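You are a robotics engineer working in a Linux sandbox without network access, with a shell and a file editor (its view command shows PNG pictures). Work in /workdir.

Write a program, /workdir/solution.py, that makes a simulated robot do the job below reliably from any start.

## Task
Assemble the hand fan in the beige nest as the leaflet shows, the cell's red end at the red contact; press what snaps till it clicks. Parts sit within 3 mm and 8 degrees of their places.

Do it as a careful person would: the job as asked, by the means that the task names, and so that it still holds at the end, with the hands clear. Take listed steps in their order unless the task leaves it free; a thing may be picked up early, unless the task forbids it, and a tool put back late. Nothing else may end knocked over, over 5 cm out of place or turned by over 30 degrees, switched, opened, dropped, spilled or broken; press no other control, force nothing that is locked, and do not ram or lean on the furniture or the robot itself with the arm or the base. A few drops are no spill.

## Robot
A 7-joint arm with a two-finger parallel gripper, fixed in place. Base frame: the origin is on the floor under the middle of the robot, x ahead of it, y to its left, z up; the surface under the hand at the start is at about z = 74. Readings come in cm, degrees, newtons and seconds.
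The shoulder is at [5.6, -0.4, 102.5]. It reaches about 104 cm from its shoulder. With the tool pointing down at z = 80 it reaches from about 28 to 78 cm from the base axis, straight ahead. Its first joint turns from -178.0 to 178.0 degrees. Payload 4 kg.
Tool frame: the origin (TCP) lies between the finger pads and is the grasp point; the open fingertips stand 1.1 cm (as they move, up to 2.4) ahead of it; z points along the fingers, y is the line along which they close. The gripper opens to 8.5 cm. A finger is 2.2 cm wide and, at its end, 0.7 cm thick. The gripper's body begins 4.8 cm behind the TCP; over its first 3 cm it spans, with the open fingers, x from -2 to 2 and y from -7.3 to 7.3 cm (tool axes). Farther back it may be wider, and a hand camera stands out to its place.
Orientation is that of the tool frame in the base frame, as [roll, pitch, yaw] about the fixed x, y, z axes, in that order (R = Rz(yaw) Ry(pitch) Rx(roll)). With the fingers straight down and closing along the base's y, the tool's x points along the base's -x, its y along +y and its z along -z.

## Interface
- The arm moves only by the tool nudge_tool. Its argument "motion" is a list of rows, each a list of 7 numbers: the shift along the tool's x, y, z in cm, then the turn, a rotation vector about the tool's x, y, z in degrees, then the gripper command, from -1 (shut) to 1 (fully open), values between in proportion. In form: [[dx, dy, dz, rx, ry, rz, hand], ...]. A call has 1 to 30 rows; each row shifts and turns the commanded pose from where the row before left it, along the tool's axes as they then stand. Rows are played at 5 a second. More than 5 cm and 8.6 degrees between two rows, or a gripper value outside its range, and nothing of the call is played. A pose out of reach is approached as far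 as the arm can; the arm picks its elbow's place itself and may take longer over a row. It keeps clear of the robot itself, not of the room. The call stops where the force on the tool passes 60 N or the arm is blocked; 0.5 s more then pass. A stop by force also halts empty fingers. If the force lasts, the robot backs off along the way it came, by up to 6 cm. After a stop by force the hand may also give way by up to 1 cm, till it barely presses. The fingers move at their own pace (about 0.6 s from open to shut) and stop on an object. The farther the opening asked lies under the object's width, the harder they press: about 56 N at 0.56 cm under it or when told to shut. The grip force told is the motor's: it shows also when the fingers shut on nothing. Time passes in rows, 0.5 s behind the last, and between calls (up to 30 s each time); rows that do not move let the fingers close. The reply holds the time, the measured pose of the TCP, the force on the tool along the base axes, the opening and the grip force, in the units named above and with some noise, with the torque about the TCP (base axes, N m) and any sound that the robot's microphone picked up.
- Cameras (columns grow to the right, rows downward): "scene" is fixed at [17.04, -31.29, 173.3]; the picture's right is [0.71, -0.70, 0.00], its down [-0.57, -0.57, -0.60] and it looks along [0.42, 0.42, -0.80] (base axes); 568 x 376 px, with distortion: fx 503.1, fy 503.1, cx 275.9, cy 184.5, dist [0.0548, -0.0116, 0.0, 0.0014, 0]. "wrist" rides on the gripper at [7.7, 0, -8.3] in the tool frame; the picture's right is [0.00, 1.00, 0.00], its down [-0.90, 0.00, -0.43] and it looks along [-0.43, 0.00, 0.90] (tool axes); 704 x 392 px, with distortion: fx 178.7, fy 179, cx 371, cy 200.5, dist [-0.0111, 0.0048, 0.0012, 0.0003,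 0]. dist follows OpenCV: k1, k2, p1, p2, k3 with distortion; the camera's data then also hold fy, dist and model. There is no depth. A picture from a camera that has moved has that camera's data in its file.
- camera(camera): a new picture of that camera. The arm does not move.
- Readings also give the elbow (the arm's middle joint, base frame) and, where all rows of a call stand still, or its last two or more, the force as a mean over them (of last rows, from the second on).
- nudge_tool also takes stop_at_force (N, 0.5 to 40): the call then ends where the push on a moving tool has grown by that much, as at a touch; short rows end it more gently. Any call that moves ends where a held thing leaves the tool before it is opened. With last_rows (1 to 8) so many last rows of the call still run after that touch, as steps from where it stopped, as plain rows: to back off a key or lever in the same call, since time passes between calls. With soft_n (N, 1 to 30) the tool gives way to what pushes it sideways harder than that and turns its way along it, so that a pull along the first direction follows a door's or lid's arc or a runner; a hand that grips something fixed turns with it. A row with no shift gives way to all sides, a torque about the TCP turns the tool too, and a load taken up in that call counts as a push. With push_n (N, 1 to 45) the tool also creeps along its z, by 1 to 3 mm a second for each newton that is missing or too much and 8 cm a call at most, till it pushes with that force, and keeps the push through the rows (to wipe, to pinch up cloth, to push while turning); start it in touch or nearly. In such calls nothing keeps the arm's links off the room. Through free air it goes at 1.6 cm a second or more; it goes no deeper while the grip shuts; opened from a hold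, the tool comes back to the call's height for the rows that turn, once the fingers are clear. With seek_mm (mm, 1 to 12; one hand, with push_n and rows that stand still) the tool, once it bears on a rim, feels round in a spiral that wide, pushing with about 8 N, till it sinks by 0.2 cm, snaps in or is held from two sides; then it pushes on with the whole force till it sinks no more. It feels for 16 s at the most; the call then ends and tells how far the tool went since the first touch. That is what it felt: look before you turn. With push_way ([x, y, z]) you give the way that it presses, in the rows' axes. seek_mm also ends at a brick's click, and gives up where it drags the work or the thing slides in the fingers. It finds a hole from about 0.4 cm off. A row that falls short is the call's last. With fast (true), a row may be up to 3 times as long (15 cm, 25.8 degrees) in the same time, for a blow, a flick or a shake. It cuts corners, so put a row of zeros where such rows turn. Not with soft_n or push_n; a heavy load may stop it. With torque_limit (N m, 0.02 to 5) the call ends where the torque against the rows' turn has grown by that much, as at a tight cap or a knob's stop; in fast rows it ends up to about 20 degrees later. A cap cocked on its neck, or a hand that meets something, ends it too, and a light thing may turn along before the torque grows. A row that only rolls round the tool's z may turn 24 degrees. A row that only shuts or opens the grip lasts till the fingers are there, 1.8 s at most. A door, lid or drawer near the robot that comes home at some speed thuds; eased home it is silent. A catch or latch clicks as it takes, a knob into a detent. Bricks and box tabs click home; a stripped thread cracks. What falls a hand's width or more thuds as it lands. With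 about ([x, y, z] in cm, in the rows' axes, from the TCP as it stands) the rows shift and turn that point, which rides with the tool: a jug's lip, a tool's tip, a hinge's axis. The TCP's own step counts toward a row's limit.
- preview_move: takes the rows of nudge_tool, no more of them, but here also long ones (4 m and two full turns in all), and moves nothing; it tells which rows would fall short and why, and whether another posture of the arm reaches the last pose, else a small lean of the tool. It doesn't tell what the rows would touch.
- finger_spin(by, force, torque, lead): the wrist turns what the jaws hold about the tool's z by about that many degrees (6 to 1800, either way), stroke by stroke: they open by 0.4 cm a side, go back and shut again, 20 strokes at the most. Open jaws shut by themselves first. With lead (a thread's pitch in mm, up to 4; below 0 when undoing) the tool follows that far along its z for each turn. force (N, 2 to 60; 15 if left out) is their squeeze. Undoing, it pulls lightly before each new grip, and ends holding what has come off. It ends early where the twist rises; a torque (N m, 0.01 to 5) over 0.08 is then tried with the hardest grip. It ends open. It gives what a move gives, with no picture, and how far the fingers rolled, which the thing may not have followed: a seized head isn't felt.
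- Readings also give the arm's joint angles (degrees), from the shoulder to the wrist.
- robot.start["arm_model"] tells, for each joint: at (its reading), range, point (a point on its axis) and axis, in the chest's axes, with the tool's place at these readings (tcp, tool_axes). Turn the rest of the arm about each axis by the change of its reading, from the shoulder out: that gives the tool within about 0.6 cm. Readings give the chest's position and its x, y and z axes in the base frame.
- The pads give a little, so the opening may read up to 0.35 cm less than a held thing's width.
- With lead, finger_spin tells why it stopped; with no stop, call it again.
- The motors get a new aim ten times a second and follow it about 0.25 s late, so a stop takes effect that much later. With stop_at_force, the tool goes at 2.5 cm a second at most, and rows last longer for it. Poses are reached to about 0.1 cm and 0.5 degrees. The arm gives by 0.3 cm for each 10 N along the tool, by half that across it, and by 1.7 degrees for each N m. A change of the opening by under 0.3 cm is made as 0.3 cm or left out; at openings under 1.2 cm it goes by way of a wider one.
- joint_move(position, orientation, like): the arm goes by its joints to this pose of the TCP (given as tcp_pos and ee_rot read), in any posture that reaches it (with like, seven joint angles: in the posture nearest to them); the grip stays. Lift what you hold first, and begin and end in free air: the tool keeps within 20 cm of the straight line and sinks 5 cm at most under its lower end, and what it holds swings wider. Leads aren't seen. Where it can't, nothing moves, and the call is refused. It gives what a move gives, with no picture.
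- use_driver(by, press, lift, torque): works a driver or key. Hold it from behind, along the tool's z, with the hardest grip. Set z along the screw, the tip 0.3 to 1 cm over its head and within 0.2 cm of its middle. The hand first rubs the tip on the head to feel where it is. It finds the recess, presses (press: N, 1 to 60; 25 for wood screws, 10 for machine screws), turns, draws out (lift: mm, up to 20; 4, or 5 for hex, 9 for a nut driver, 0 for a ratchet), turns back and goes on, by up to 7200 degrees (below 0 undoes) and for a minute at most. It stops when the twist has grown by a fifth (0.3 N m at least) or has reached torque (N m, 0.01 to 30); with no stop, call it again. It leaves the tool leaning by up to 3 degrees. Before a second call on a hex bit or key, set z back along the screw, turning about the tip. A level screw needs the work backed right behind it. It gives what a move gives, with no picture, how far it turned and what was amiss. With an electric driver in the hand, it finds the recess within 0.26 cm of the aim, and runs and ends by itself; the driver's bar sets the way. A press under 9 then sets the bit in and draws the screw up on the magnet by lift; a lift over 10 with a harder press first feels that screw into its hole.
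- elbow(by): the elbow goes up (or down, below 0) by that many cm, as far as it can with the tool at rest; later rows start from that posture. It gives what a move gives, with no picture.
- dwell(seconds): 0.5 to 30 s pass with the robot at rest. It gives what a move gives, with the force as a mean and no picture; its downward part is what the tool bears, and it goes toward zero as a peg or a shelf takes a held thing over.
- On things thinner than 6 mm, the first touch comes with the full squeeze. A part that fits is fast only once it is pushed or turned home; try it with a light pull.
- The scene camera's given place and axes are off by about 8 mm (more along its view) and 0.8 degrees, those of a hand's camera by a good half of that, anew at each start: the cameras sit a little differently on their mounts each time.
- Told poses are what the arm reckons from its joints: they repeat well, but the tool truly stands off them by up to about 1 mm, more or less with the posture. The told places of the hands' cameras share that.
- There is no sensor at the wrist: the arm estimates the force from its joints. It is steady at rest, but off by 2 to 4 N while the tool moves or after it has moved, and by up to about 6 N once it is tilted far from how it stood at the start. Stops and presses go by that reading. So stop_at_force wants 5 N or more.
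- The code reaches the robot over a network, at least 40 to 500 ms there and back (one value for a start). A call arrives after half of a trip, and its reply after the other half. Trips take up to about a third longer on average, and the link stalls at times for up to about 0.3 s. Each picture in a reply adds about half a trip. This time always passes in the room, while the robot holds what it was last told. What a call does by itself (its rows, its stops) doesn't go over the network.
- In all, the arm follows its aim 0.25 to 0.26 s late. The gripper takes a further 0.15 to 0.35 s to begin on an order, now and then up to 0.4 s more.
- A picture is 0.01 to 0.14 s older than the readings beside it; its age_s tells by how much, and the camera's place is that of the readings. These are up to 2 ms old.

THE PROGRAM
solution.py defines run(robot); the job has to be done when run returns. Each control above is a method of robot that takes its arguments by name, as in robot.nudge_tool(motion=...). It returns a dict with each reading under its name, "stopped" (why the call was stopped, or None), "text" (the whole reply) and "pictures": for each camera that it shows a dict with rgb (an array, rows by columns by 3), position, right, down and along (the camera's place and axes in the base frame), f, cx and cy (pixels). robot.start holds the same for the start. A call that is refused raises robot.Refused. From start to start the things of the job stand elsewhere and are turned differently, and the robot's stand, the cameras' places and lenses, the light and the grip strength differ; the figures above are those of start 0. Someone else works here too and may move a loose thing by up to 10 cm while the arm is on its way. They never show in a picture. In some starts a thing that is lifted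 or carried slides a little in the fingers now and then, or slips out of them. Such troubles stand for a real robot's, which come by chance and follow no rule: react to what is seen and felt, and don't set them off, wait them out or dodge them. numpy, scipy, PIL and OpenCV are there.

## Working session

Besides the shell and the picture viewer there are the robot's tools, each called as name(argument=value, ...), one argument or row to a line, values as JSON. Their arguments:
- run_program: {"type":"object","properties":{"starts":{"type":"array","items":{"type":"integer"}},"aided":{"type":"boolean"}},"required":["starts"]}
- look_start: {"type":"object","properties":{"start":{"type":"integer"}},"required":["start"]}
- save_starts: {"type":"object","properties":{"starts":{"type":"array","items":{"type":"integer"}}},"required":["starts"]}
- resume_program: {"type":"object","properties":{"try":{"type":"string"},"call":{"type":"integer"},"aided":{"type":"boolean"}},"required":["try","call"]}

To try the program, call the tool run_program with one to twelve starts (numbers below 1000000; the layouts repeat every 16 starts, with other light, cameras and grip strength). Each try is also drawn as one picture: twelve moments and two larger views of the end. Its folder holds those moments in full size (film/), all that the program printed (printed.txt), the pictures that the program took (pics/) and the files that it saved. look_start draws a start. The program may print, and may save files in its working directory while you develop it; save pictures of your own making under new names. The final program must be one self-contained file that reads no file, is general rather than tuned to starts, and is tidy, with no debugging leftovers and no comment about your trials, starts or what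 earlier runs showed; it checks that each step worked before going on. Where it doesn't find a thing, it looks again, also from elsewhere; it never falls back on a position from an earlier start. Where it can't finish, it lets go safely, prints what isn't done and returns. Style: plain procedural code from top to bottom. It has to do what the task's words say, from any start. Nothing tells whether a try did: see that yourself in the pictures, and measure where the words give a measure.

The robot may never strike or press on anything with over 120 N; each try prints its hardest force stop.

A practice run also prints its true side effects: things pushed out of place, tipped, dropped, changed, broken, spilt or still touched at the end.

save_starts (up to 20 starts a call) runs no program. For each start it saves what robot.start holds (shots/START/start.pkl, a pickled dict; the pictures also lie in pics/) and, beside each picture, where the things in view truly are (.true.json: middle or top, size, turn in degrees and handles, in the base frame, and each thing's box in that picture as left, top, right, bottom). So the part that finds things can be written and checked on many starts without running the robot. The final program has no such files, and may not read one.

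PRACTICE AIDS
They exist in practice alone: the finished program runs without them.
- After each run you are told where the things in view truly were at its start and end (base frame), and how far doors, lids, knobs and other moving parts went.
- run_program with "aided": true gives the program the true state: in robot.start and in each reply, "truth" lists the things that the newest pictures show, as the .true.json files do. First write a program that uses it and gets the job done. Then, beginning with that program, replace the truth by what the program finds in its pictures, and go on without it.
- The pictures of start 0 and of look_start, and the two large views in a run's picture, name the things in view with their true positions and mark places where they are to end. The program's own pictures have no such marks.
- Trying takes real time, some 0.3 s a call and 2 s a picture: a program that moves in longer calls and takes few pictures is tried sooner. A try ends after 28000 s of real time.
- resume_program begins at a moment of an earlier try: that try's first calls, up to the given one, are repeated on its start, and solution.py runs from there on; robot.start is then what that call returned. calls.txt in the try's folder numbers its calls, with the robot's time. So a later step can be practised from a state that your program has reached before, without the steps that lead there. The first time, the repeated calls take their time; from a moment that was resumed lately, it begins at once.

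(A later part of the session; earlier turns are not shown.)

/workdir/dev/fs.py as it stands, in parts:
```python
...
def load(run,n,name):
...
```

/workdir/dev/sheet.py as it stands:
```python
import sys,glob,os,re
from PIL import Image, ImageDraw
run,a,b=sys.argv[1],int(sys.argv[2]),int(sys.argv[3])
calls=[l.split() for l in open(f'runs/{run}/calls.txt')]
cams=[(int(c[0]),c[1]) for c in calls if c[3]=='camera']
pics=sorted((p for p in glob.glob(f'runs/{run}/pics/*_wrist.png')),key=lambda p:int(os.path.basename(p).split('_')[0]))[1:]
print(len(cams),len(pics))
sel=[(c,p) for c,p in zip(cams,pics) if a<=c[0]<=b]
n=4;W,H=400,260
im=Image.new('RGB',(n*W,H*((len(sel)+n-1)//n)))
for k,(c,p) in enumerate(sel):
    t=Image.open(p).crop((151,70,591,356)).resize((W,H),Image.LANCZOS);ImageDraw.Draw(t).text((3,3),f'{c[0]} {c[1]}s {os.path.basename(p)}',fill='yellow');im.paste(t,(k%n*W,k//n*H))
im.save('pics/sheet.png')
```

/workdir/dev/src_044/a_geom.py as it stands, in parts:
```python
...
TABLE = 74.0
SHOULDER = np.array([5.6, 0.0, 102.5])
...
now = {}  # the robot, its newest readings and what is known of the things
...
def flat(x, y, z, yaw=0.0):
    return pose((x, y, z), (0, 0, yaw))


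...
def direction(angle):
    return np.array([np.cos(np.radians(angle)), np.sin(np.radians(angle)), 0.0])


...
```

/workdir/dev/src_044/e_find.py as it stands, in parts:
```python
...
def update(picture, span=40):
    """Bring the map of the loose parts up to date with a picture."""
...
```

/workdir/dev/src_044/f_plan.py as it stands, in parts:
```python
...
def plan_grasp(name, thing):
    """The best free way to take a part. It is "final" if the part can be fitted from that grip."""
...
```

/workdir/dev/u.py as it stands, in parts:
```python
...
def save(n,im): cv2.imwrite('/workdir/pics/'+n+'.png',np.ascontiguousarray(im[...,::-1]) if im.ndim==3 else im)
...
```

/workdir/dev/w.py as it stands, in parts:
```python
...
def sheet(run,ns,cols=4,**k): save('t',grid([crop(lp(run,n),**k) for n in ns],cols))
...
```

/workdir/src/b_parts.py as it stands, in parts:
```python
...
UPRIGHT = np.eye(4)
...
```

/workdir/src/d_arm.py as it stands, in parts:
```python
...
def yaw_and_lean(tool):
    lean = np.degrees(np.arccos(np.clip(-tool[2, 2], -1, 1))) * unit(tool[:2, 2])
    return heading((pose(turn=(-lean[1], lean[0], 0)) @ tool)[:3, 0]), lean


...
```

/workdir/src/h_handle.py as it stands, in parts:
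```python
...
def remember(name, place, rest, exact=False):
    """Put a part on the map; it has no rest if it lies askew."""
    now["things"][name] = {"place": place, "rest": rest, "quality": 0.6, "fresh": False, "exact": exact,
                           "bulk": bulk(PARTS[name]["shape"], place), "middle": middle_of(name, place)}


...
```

run_program(
  starts=[166,167,168,169,170,171,172,173,174,175,176,177],
  aided=false,
)

```text
start 166: the program ran to its end; ended at 662 s after 391 calls; force stops 0; side effects: none; picture: runs/047_start166/film.png
truly, at the start (base frame, cm): fan housing middle [37.7, 24.4, 75.5], turned 128.0 degrees; circuit board middle [44.0, -36.0, 74.9], turned 112.0 degrees; red contact middle [62.9, -9.6, 74.9], turned 88.0 degrees; black contact middle [65.3, -5.3, 74.9], turned 113.0 degrees; battery cell middle [71.5, -17.9, 74.9], turned -21.0 degrees; charging port middle [51.1, -23.0, 75.0], turned -38.0 degrees; fan motor middle [60.4, 39.5, 75.2], turned 38.0 degrees; small rotor middle [63.1, 24.7, 74.8], turned 43.0 degrees; front grille middle [71.0, 52.9, 75.0], turned -19.0 degrees; centre cap middle [53.3, -12.5, 74.6], turned -85.0 degrees; long cover middle [41.3, -3.1, 74.8], turned -60.0 degrees; speed knob middle [43.7, -13.8, 74.7], turned -25.0 degrees; power key middle [41.0, -24.4, 74.6], turned 107.0 degrees
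truly, at the end (base frame, cm): fan housing middle [53.8, 5.8, 76.7], turned -90.0 degrees; small rotor middle [53.6, 12.8, 77.8], turned 115.0 degrees; front grille middle [53.7, 12.8, 78.9], turned 32.0 degrees; centre cap middle [53.7, 12.8, 79.6], turned 17.0 degrees; long cover middle [53.8, 0.8, 77.1], turned -90.0 degrees; speed knob middle [53.8, 6.5, 77.9], turned 165.0 degrees; power key middle [53.8, 4.8, 77.7], turned 83.0 degrees; leaflet middle [86.7, 6.0, 87.3], turned -90.0 degrees
The fan is assembled.

start 167: the program ran to its end; ended at 1278 s after 673 calls; force stops 0; side effects: none; picture: runs/047_start167/film.png
truly, at the start (base frame, cm): fan housing middle [39.7, 8.2, 75.5], turned -140.0 degrees; circuit board middle [76.6, -49.1, 74.9], turned -116.0 degrees; red contact middle [64.5, -11.1, 74.9], turned -99.0 degrees; black contact middle [71.2, -34.7, 74.9], turned 89.0 degrees; battery cell middle [67.1, -22.2, 74.9], turned 43.0 degrees; charging port middle [48.3, -32.0, 75.0], turned 138.0 degrees; fan motor middle [70.2, 2.1, 75.2], turned -103.0 degrees; small rotor middle [67.6, 15.8, 74.8], turned -117.0 degrees; front grille middle [59.3, 31.2, 75.0], turned -104.0 degrees; centre cap middle [70.1, -4.6, 74.6], turned 108.0 degrees; long cover middle [64.3, -35.9, 74.8], turned -107.0 degrees; speed knob middle [39.3, -11.2, 74.7], turned -130.0 degrees; power key middle [40.6, -23.1, 74.6], turned 99.0 degrees
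truly, at the end (base frame, cm): fan housing middle [53.9, -9.2, 76.7], turned -90.0 degrees; small rotor middle [53.9, -2.1, 77.8], turned -41.0 degrees; front grille middle [53.9, -2.2, 78.9], turned -44.0 degrees; centre cap middle [53.9, -2.2, 79.6], turned -159.0 degrees; long cover middle [53.8, -14.2, 77.1], turned -90.0 degrees; speed knob middle [53.8, -8.4, 77.9], turned 103.0 degrees; power key middle [53.8, -10.1, 77.7], turned 97.0 degrees; leaflet middle [86.7, -9.0, 87.3], turned -90.0 degrees
The fan is assembled.

start 168: the program ran to its end; ended at 846 s after 440 calls; force stops 0; side effects: none; picture: runs/047_start168/film.png
truly, at the start (base frame, cm): fan housing middle [61.2, 39.6, 75.5], turned 97.0 degrees; circuit board middle [40.6, -7.0, 74.9], turned 176.0 degrees; red contact middle [75.5, -1.1, 74.9], turned -176.0 degrees; black contact middle [77.0, -5.9, 74.9], turned -80.0 degrees; battery cell middle [71.5, -24.9, 74.9], turned 103.0 degrees; charging port middle [70.4, -16.0, 75.0], turned -53.0 degrees; fan motor middle [48.4, 0.1, 75.2], turned -71.0 degrees; small rotor middle [87.2, 33.5, 74.8], turned 42.0 degrees; front grille middle [76.1, 51.0, 75.0], turned 162.0 degrees; centre cap middle [53.9, -7.9, 74.6], turned 72.0 degrees; long cover middle [50.9, -23.9, 74.8], turned -142.0 degrees; speed knob middle [66.1, -21.7, 74.7], turned -143.0 degrees; power key middle [81.7, -28.6, 74.6], turned 109.0 degrees
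truly, at the end (base frame, cm): fan housing middle [63.8, 5.9, 76.7], turned -90.0 degrees; small rotor middle [63.7, 12.9, 77.8], turned 109.0 degrees; front grille middle [63.8, 12.9, 78.9], turned -143.0 degrees; centre cap middle [63.8, 12.9, 79.6], turned 167.0 degrees; long cover middle [63.8, 0.9, 77.1], turned -90.0 degrees; speed knob middle [63.8, 6.7, 77.9], turned 169.0 degrees; power key middle [63.8, 5.0, 77.7], turned 64.0 degrees; leaflet middle [95.9, -1.7, 87.3], turned -94.0 degrees
The fan is assembled.

start 169: the program ran to its end; ended at 689 s after 423 calls; force stops 0; side effects: none; picture: runs/047_start169/film.png
truly, at the start (base frame, cm): fan housing middle [39.8, 13.8, 75.5], turned -79.0 degrees; circuit board middle [79.6, -20.9, 74.9], turned 74.0 degrees; red contact middle [62.6, 7.6, 74.9], turned -115.0 degrees; black contact middle [61.1, -7.3, 74.9], turned 14.0 degrees; battery cell middle [43.8, -3.5, 74.9], turned -136.0 degrees; charging port middle [55.8, -25.0, 75.0], turned -77.0 degrees; fan motor middle [55.1, 49.1, 75.2], turned -1.0 degrees; small rotor middle [56.7, 37.7, 74.8], turned -57.0 degrees; front grille middle [85.4, 45.7, 75.0], turned -56.0 degrees; centre cap middle [43.8, 40.9, 74.6], turned -9.0 degrees; long cover middle [39.2, -18.0, 74.8], turned -160.0 degrees; speed knob middle [61.4, -23.0, 74.7], turned -147.0 degrees; power key middle [48.2, -9.3, 74.6], turned -168.0 degrees
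truly, at the end (base frame, cm): fan housing middle [53.8, 10.9, 76.7], turned -90.0 degrees; small rotor middle [53.9, 18.1, 77.8], turned -5.0 degrees; front grille middle [53.8, 17.9, 78.9], turned 5.0 degrees; centre cap middle [53.8, 17.9, 79.6], turned 34.0 degrees; long cover middle [53.8, 5.9, 77.1], turned -90.0 degrees; speed knob middle [53.9, 11.7, 77.9], turned -171.0 degrees; power key middle [53.9, 10.0, 77.7], turned 98.0 degrees; leaflet middle [84.2, 4.4, 87.3], turned -85.0 degrees
The fan is assembled.

start 170: the program ran to its end; ended at 809 s after 425 calls; force stops 0; side effects: none; picture: runs/047_start170/film.png
truly, at the start (base frame, cm): fan housing middle [43.4, 28.6, 75.5], turned 84.0 degrees; circuit board middle [70.1, -34.7, 74.9], turned 172.0 degrees; red contact middle [71.8, -12.2, 74.9], turned -45.0 degrees; black contact middle [62.7, -11.5, 74.9], turned -148.0 degrees; battery cell middle [59.2, -41.9, 74.9], turned 95.0 degrees; charging port middle [40.4, -20.5, 75.0], turned 41.0 degrees; fan motor middle [63.3, -30.6, 75.2], turned 73.0 degrees; small rotor middle [56.0, 13.4, 74.8], turned -80.0 degrees; front grille middle [87.7, 15.6, 75.0], turned -82.0 degrees; centre cap middle [71.0, 16.4, 74.6], turned -31.0 degrees; long cover middle [43.1, -38.1, 74.8], turned -67.0 degrees; speed knob middle [68.5, -28.2, 74.7], turned -115.0 degrees; power key middle [67.6, -3.1, 74.6], turned 12.0 degrees
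truly, at the end (base frame, cm): fan housing middle [53.8, -9.2, 76.7], turned -90.0 degrees; small rotor middle [53.9, -2.1, 77.8], turned -5.0 degrees; front grille middle [53.8, -2.2, 78.9], turned 14.0 degrees; centre cap middle [53.8, -2.2, 79.6], turned 45.0 degrees; long cover middle [53.9, -14.2, 77.1], turned -90.0 degrees; speed knob middle [53.9, -8.5, 77.9], turned 166.0 degrees; power key middle [53.9, -10.2, 77.7], turned 27.0 degrees; leaflet middle [85.2, -13.3, 87.3], turned -93.0 degrees
The fan is assembled.

start 171: the program ran to its end; ended at 897 s after 467 calls; force stops 0; side effects: none; picture: runs/047_start171/film.png
truly, at the start (base frame, cm): fan housing middle [55.6, 47.5, 75.5], turned 76.0 degrees; circuit board middle [70.0, -11.5, 74.9], turned -177.0 degrees; red contact middle [73.7, 10.2, 74.9], turned -7.0 degrees; black contact middle [69.2, 3.5, 74.9], turned -32.0 degrees; battery cell middle [45.9, 3.5, 74.9], turned -78.0 degrees; charging port middle [53.0, -9.4, 75.0], turned 77.0 degrees; fan motor middle [66.7, 52.1, 75.2], turned -11.0 degrees; small rotor middle [70.4, 39.8, 74.8], turned -76.0 degrees; front grille middle [80.2, 58.8, 75.0], turned 28.0 degrees; centre cap middle [43.8, 18.0, 74.6], turned 143.0 degrees; long cover middle [56.5, -2.5, 74.8], turned 6.0 degrees; speed knob middle [78.6, 1.3, 74.7], turned -65.0 degrees; power key middle [73.5, -5.1, 74.6], turned -48.0 degrees
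truly, at the end (base frame, cm): fan housing middle [58.9, 15.9, 76.7], turned -90.0 degrees; small rotor middle [58.9, 23.1, 77.8], turned -17.0 degrees; front grille middle [88.0, 58.5, 75.0], turned 28.0 degrees; centre cap middle [43.8, 18.0, 74.6], turned 143.0 degrees; long cover middle [58.8, 10.9, 77.1], turned -90.0 degrees; speed knob middle [58.8, 16.6, 77.9], turned 172.0 degrees; power key middle [58.8, 14.9, 77.7], turned 170.0 degrees; leaflet middle [91.5, 23.0, 87.3], turned -90.0 degrees
Not fitted: grille, cap

start 172: the program ran to its end; ended at 991 s after 554 calls; force stops 0; side effects: none; picture: runs/047_start172/film.png
truly, at the start (base frame, cm): fan housing middle [39.6, 32.4, 75.5], turned 35.0 degrees; circuit board middle [61.9, -6.2, 74.9], turned -178.0 degrees; red contact middle [66.6, -2.2, 74.9], turned -48.0 degrees; black contact middle [70.4, -1.7, 74.9], turned -121.0 degrees; battery cell middle [64.5, -14.4, 74.9], turned 91.0 degrees; charging port middle [80.0, -27.8, 75.0], turned -74.0 degrees; fan motor middle [64.0, 3.8, 75.2], turned -31.0 degrees; small rotor middle [64.3, 30.7, 74.8], turned -76.0 degrees; front grille middle [66.5, 47.2, 75.0], turned -121.0 degrees; centre cap middle [71.2, 14.6, 74.6], turned 11.0 degrees; long cover middle [40.9, -10.2, 74.8], turned 139.0 degrees; speed knob middle [50.7, -7.9, 74.7], turned -22.0 degrees; power key middle [61.9, 13.4, 74.6], turned 131.0 degrees
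truly, at the end (base frame, cm): fan housing middle [53.8, 10.8, 76.7], turned -90.0 degrees; small rotor middle [53.9, 17.9, 77.8], turned -74.0 degrees; front grille middle [53.8, 17.8, 78.9], turned -69.0 degrees; centre cap middle [53.8, 17.8, 79.6], turned 89.0 degrees; long cover middle [53.8, 5.8, 77.1], turned -90.0 degrees; speed knob middle [53.8, 11.5, 77.9], turned 115.0 degrees; power key middle [53.8, 9.8, 77.7], turned 172.0 degrees; leaflet middle [86.7, 11.0, 87.3], turned -90.0 degrees
The fan is assembled.

start 173: the program ran to its end; ended at 683 s after 416 calls; force stops 0; side effects: none; picture: runs/047_start173/film.png
truly, at the start (base frame, cm): fan housing middle [42.9, 27.8, 75.5], turned -72.0 degrees; circuit board middle [62.5, -51.6, 74.9], turned 157.0 degrees; red contact middle [77.1, -9.9, 74.9], turned -28.0 degrees; black contact middle [69.0, -14.7, 74.9], turned 103.0 degrees; battery cell middle [65.0, -28.9, 74.9], turned 120.0 degrees; charging port middle [74.1, -26.7, 75.0], turned -84.0 degrees; fan motor middle [67.1, -10.2, 75.2], turned 29.0 degrees; small rotor middle [64.9, 15.8, 74.8], turned 143.0 degrees; front grille middle [72.5, 41.3, 75.0], turned -142.0 degrees; centre cap middle [73.6, -20.6, 74.6], turned -57.0 degrees; long cover middle [47.1, -20.9, 74.8], turned -88.0 degrees; speed knob middle [45.4, -10.3, 74.7], turned 90.0 degrees; power key middle [57.7, -43.9, 74.6], turned 42.0 degrees
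truly, at the end (base frame, cm): fan housing middle [58.8, -4.2, 76.7], turned -90.0 degrees; small rotor middle [58.9, 2.7, 77.8], turned -142.0 degrees; front grille middle [58.8, 2.8, 78.9], turned -82.0 degrees; centre cap middle [58.8, 2.8, 79.6], turned 49.0 degrees; long cover middle [58.8, -9.2, 77.1], turned -90.0 degrees; speed knob middle [58.8, -3.4, 77.9], turned 90.0 degrees; power key middle [58.9, -5.1, 77.7], turned 171.0 degrees; leaflet middle [91.7, -5.4, 87.3], turned -90.0 degrees
The fan is assembled.

start 174: the program ran to its end; ended at 743 s after 400 calls; force stops 0; side effects: none; picture: runs/047_start174/film.png
truly, at the start (base frame, cm): fan housing middle [42.2, 42.1, 75.5], turned 143.0 degrees; circuit board middle [73.6, -2.9, 74.9], turned -170.0 degrees; red contact middle [71.0, 4.0, 74.9], turned 40.0 degrees; black contact middle [74.6, 8.2, 74.9], turned 101.0 degrees; battery cell middle [64.5, -10.2, 74.9], turned -79.0 degrees; charging port middle [44.3, -21.4, 75.0], turned 97.0 degrees; fan motor middle [42.8, 26.8, 75.2], turned 11.0 degrees; small rotor middle [62.5, 36.3, 74.8], turned -179.0 degrees; front grille middle [80.2, 43.7, 75.0], turned -52.0 degrees; centre cap middle [71.1, 14.7, 74.6], turned -174.0 degrees; long cover middle [47.1, 1.2, 74.8], turned -85.0 degrees; speed knob middle [68.9, -16.1, 74.7], turned 98.0 degrees; power key middle [57.7, -27.1, 74.6], turned -165.0 degrees
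truly, at the end (base frame, cm): fan housing middle [58.7, 10.8, 76.7], turned -90.0 degrees; small rotor middle [58.8, 17.8, 77.8], turned -121.0 degrees; front grille middle [58.7, 17.8, 78.9], turned 9.0 degrees; centre cap middle [58.7, 17.8, 79.6], turned -97.0 degrees; long cover middle [58.7, 5.8, 77.1], turned -90.0 degrees; speed knob middle [58.8, 11.6, 77.9], turned -169.0 degrees; power key middle [58.8, 9.9, 77.7], turned 139.0 degrees; leaflet middle [91.7, 11.0, 87.3], turned -90.0 degrees
The fan is assembled.

start 175: the program ran to its end; ended at 671 s after 403 calls; force stops 0; side effects: none; picture: runs/047_start175/film.png
truly, at the start (base frame, cm): fan housing middle [40.5, 30.9, 75.5], turned -126.0 degrees; circuit board middle [65.8, 9.6, 74.9], turned 102.0 degrees; red contact middle [61.9, -5.5, 74.9], turned -144.0 degrees; black contact middle [61.4, -18.1, 74.9], turned -94.0 degrees; battery cell middle [40.9, -15.7, 74.9], turned 132.0 degrees; charging port middle [63.9, 2.2, 75.0], turned 165.0 degrees; fan motor middle [78.3, 43.5, 75.2], turned -93.0 degrees; small rotor middle [68.2, 18.8, 74.8], turned 25.0 degrees; front grille middle [68.8, 35.4, 75.0], turned -83.0 degrees; centre cap middle [43.4, -3.2, 74.6], turned -61.0 degrees; long cover middle [63.1, -44.7, 74.8], turned 6.0 degrees; speed knob middle [55.9, -29.5, 74.7], turned 45.0 degrees; power key middle [55.8, -23.8, 74.6], turned -139.0 degrees; leaflet middle [86.7, 1.0, 87.3], turned -90.0 degrees
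truly, at the end (base frame, cm): fan housing middle [53.8, 0.9, 76.7], turned -90.0 degrees; small rotor middle [53.7, 7.9, 77.8], turned 99.0 degrees; front grille middle [53.8, 7.9, 78.9], turned -22.0 degrees; centre cap middle [53.8, 7.9, 79.6], turned 34.0 degrees; long cover middle [53.8, -4.1, 77.1], turned -90.0 degrees; speed knob middle [53.8, 1.6, 77.9], turned 164.0 degrees; power key middle [53.8, -0.1, 77.7], turned 79.0 degrees; leaflet middle [86.7, 1.0, 87.3], turned -90.0 degrees
The fan is assembled.

start 176: the program ran to its end; ended at 765 s after 426 calls; force stops 0; side effects: none; picture: runs/047_start176/film.png
truly, at the start (base frame, cm): fan housing middle [54.1, 38.3, 75.5], turned 161.0 degrees; circuit board middle [40.1, -7.4, 74.9], turned 159.0 degrees; red contact middle [78.0, 2.2, 74.9], turned -122.0 degrees; black contact middle [72.0, -5.1, 74.9], turned 113.0 degrees; battery cell middle [67.1, -16.3, 74.9], turned -55.0 degrees; charging port middle [73.1, 15.2, 75.0], turned 93.0 degrees; fan motor middle [69.7, -0.1, 75.2], turned 57.0 degrees; small rotor middle [74.6, 23.3, 74.8], turned -70.0 degrees; front grille middle [76.0, 58.2, 75.0], turned -169.0 degrees; centre cap middle [47.1, 14.0, 74.6], turned 163.0 degrees; long cover middle [78.7, -21.4, 74.8], turned -37.0 degrees; speed knob middle [77.9, 6.6, 74.7], turned 117.0 degrees; power key middle [55.5, 1.0, 74.6], turned -135.0 degrees
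truly, at the end (base frame, cm): fan housing middle [58.8, 15.9, 76.7], turned -90.0 degrees; small rotor middle [58.8, 23.0, 77.8], turned -4.0 degrees; front grille middle [58.8, 22.9, 78.9], turned -119.0 degrees; centre cap middle [58.8, 22.9, 79.6], turned -125.0 degrees; long cover middle [58.8, 10.8, 77.1], turned -90.0 degrees; speed knob middle [58.8, 16.5, 77.9], turned 166.0 degrees; power key middle [58.8, 14.8, 77.7], turned 99.0 degrees; leaflet middle [91.7, 16.0, 87.3], turned -90.0 degrees
The fan is assembled.

start 177: the program ran to its end; ended at 914 s after 464 calls; force stops 0; side effects: none; picture: runs/047_start177/film.png
truly, at the start (base frame, cm): fan housing middle [39.1, 23.3, 75.5], turned 139.0 degrees; circuit board middle [74.0, -29.0, 74.9], turned 167.0 degrees; red contact middle [72.0, -8.3, 74.9], turned 37.0 degrees; black contact middle [68.5, -22.5, 74.9], turned 112.0 degrees; battery cell middle [69.8, -37.1, 74.9], turned 90.0 degrees; charging port middle [58.6, -40.0, 75.0], turned 50.0 degrees; fan motor middle [69.6, 24.7, 75.2], turned 29.0 degrees; small rotor middle [64.9, 13.2, 74.8], turned 162.0 degrees; front grille middle [81.4, 31.6, 75.0], turned -56.0 degrees; centre cap middle [64.0, -28.8, 74.6], turned -139.0 degrees; long cover middle [43.3, -30.9, 74.8], turned 114.0 degrees; speed knob middle [49.6, -48.4, 74.7], turned 92.0 degrees; power key middle [55.2, -22.6, 74.6], turned -118.0 degrees
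truly, at the end (base frame, cm): fan housing middle [53.8, -4.2, 76.7], turned -90.0 degrees; small rotor middle [53.9, 2.8, 77.8], turned -121.0 degrees; front grille middle [53.8, 2.8, 78.9], turned 11.0 degrees; centre cap middle [53.8, 2.8, 79.6], turned -23.0 degrees; long cover middle [53.8, -9.2, 77.1], turned -90.0 degrees; speed knob middle [53.8, -3.5, 77.9], turned -162.0 degrees; power key middle [53.8, -5.2, 77.7], turned 158.0 degrees; leaflet middle [86.5, -2.7, 87.3], turned -90.0 degrees
The fan is assembled.
```

View /workdir/runs/047_start171/film.png

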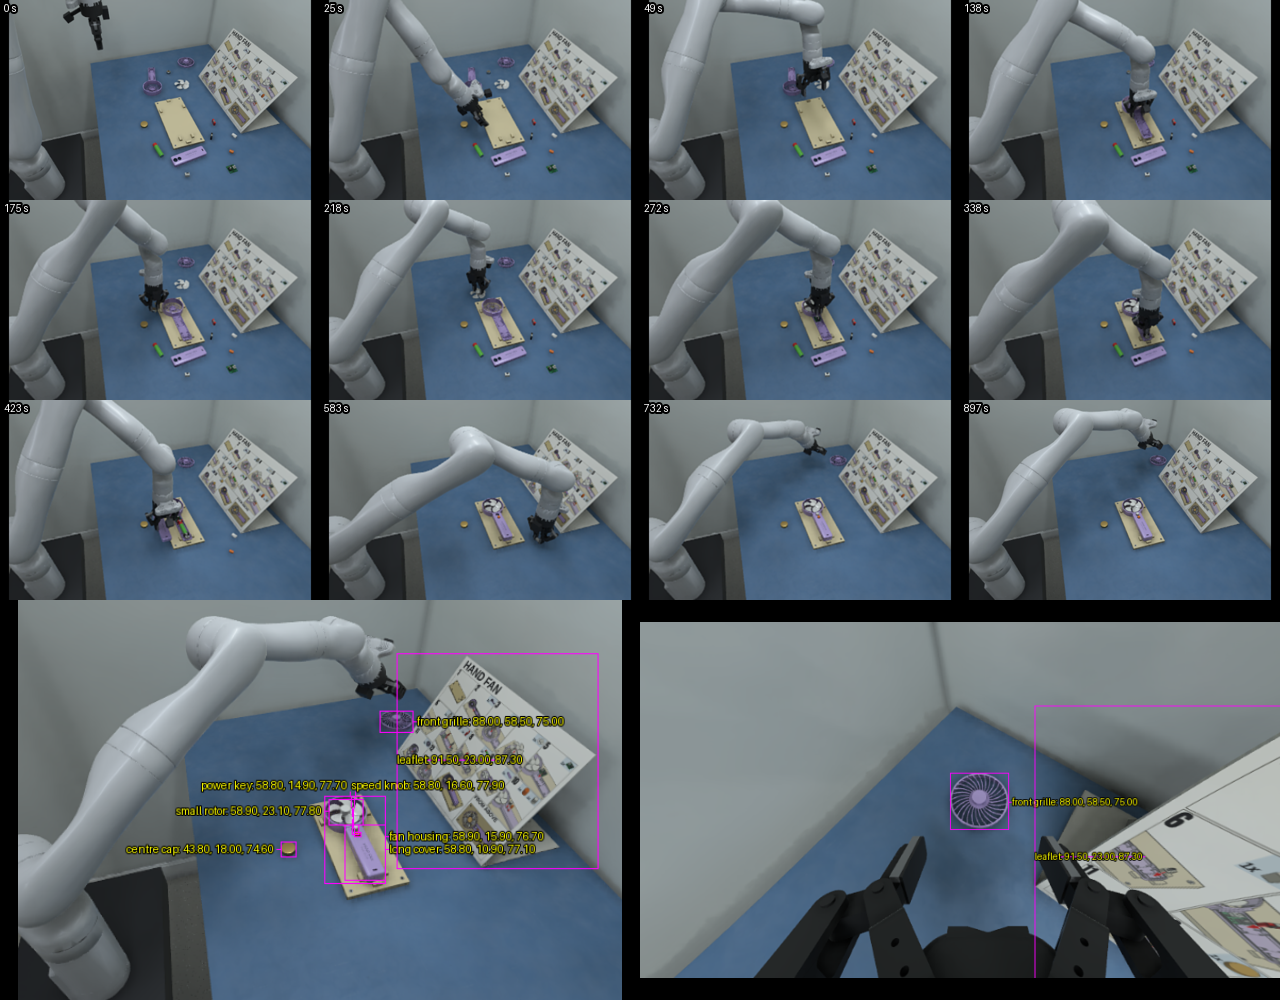

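```bash
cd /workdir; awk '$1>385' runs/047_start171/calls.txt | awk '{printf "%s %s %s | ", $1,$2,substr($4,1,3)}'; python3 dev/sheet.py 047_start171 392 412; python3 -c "
from PIL import Image
im=Image.open('pics/sheet.png'); im.resize((im.width*2//3,im.height*2//3)).save('pics/sheet.png')"; grep -n "def grille_model" -A10 src/b_parts.py | cut -c1-170
```

```text
386 679.1 cam | 387 689.5 nud | 388 689.6 cam | 389 691.4 nud | 390 691.6 cam | 391 699.0 nud | 392 699.1 cam | 393 700.6 nud | 394 700.7 cam | 395 710.8 nud | 396 710.8 cam | 397 712.6 nud | 398 712.6 cam | 399 720.5 nud | 400 720.6 cam | 401 722.2 nud | 402 722.3 cam | 403 732.2 nud | 404 732.3 cam | 405 734.1 nud | 406 734.1 cam | 407 741.8 nud | 408 741.9 cam | 409 743.5 nud | 410 743.5 cam | 411 753.1 nud | 412 753.2 cam | 413 755.0 nud | 414 755.1 cam | 415 762.2 nud | 416 762.2 cam | 417 764.0 nud | 418 764.0 cam | 419 773.6 nud | 420 773.6 cam | 421 775.4 nud | 422 775.5 cam | 423 782.4 nud | 424 782.5 cam | 425 784.8 nud | 426 784.8 cam | 427 794.8 nud | 428 794.8 cam | 429 796.6 nud | 430 796.7 cam | 431 803.9 nud | 432 803.9 cam | 433 805.5 nud | 434 805.6 cam | 435 815.6 nud | 436 815.8 cam | 437 817.6 nud | 438 817.6 cam | 439 824.7 nud | 440 824.8 cam | 441 826.4 nud | 442 826.4 cam | 443 835.2 nud | 444 835.3 cam | 445 837.1 nud | 446 837.2 cam | 447 844.3 nud | 448 844.4 cam | 449 846.0 nud | 450 846.0 cam | 451 855.4 nud | 452 855.5 cam | 453 857.3 nud | 454 857.4 cam | 455 864.8 nud | 456 864.9 cam | 457 866.5 nud | 458 866.5 cam | 459 876.5 nud | 460 876.6 cam | 461 878.4 nud | 462 878.4 cam | 463 885.7 nud | 464 885.8 cam | 465 887.4 nud | 466 887.4 cam | 467 897.0 nud | 141 141
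127:def grille_model():
128-    items = solid(circle(5)[::2], 0, 1.15) + loop(circle(5), 1.22, 0.3) + loop(circle(5), 0.02, 0.4)
129-    items += [("flank", (0, 0, 5, 0, 1.2))] + cylinder(1.2, 1.35, 2.14, foot=False)
130-    return model(items + paint("lilac", 2.15, (0, 0), *ring(0.8, 4)) + paint("lilac", 1.22, *ring(4.8, 16)))
131-
132-
133-def cap_model():
134-    items = solid(circle(1.65), 0, 1.08) + loop(circle(1.58), 1.13) + loop(circle(1.65), 0.02) + loop(circle(1.34), 0)
135-    items += paint_round("brass", 1.66, 0.55) + paint_foot("brass", (0, 0), *ring(1.5, 10))
136-    return model(items + [("flank", (0, 0, 1.65, 0, 1.05))] + paint("brass", 1.14, (0, 0), *ring(1.25, 10)))
137-
```

View /workdir/pics/sheet.png

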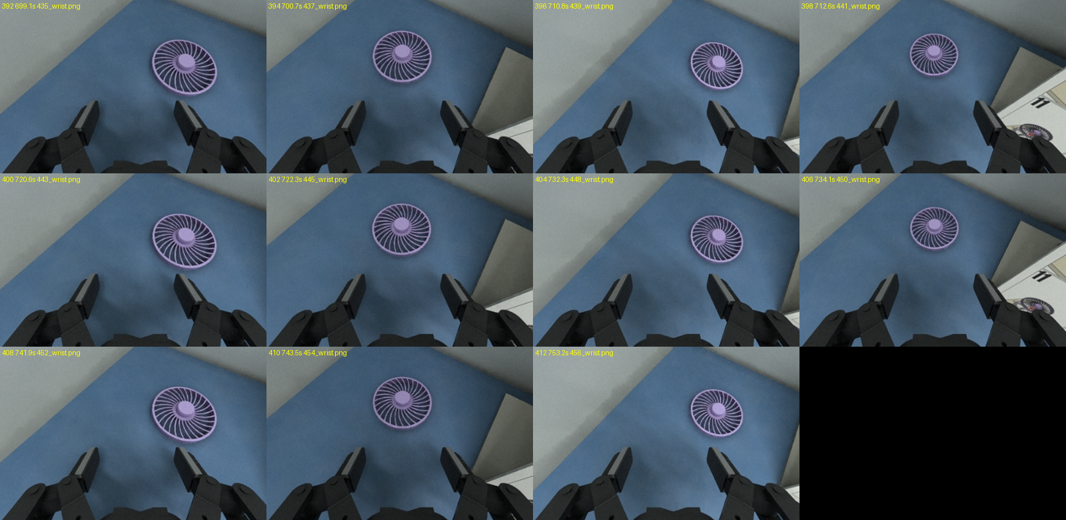

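```bash
cd /workdir && awk '$1>352 && $1<386' runs/047_start171/calls.txt | awk '{printf "%s %s %s | ", $1,$2,substr($4,1,3)}'; python3 dev/sheet.py 047_start171 358 380; python3 -c "
from PIL import Image
im=Image.open('pics/sheet.png'); im.resize((im.width*2//3,im.height*2//3)).save('pics/sheet.png')"
cd dev && cat > t_far.py <<'E'
from w import *
def log(*a): pass
st,calls,n=pickle.load(open('/workdir/runs/046_start155/ck_grille.pkl','rb')); now.update(st); print('resume call',calls)
for r in (95,97,98,99,100,101,103,105):
    p=SHOULDER+r*direction(35.4); place=flat(p[0],p[1],TABLE,0); remember('grille',place,UPRIGHT)
    g=plan_grasp('grille',now['things']['grille']); print(r,g and (np.round(yaw_and_lean(g['tool'])[1]),round(g['room'],2),round(g['cost'])))
E
python3 t_far.py
```

```text
353 622.2 nud | 354 626.0 nud | 355 626.1 cam | 356 628.0 nud | 357 629.9 nud | 358 632.0 nud | 359 632.0 cam | 360 637.8 nud | 361 640.4 nud | 362 640.4 cam | 363 641.4 nud | 364 644.1 nud | 365 645.6 nud | 366 646.6 nud | 367 647.9 nud | 368 649.5 nud | 369 650.4 nud | 370 652.4 nud | 371 654.2 nud | 372 655.9 nud | 373 656.9 nud | 374 657.8 nud | 375 659.9 nud | 376 659.9 cam | 377 664.5 nud | 378 664.5 cam | 379 668.0 nud | 380 668.1 cam | 381 669.9 nud | 382 670.0 cam | 383 677.5 nud | 384 677.5 cam | 385 679.1 nud | 141 141
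resume call 346
95 (array([42., 30.]), np.float64(2.2), 81)
97 (array([46., 33.]), np.float64(1.62), 87)
98 (array([46., 33.]), np.float64(1.56), 87)
99 (array([46., 33.]), np.float64(1.65), 135)
100 None
101 None
103 None
105 None
```

View /workdir/pics/sheet.png

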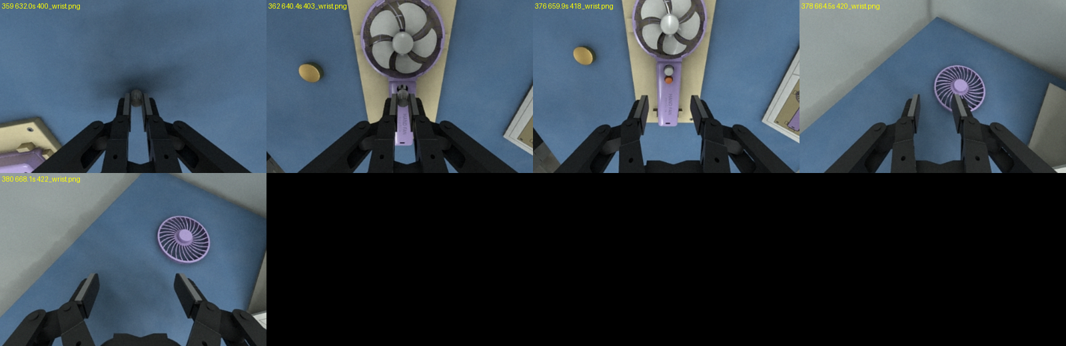

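```bash
cd /workdir && ls && wc -l solution.py src/*.py && cmp solution.py dev/solution_046.py && echo same
```

```text
__pycache__
dev
mk.sh
pics
runs
shots
solution.py
src
start0
tab.py
  1875 solution.py
   190 src/a_geom.py
   192 src/b_parts.py
   102 src/c_vision.py
   127 src/d_arm.py
   197 src/e_find.py
   193 src/ee_fallen.py
   268 src/f_plan.py
   104 src/g_work.py
   328 src/h_handle.py
   192 src/i_fit.py
  3768 total
same
```

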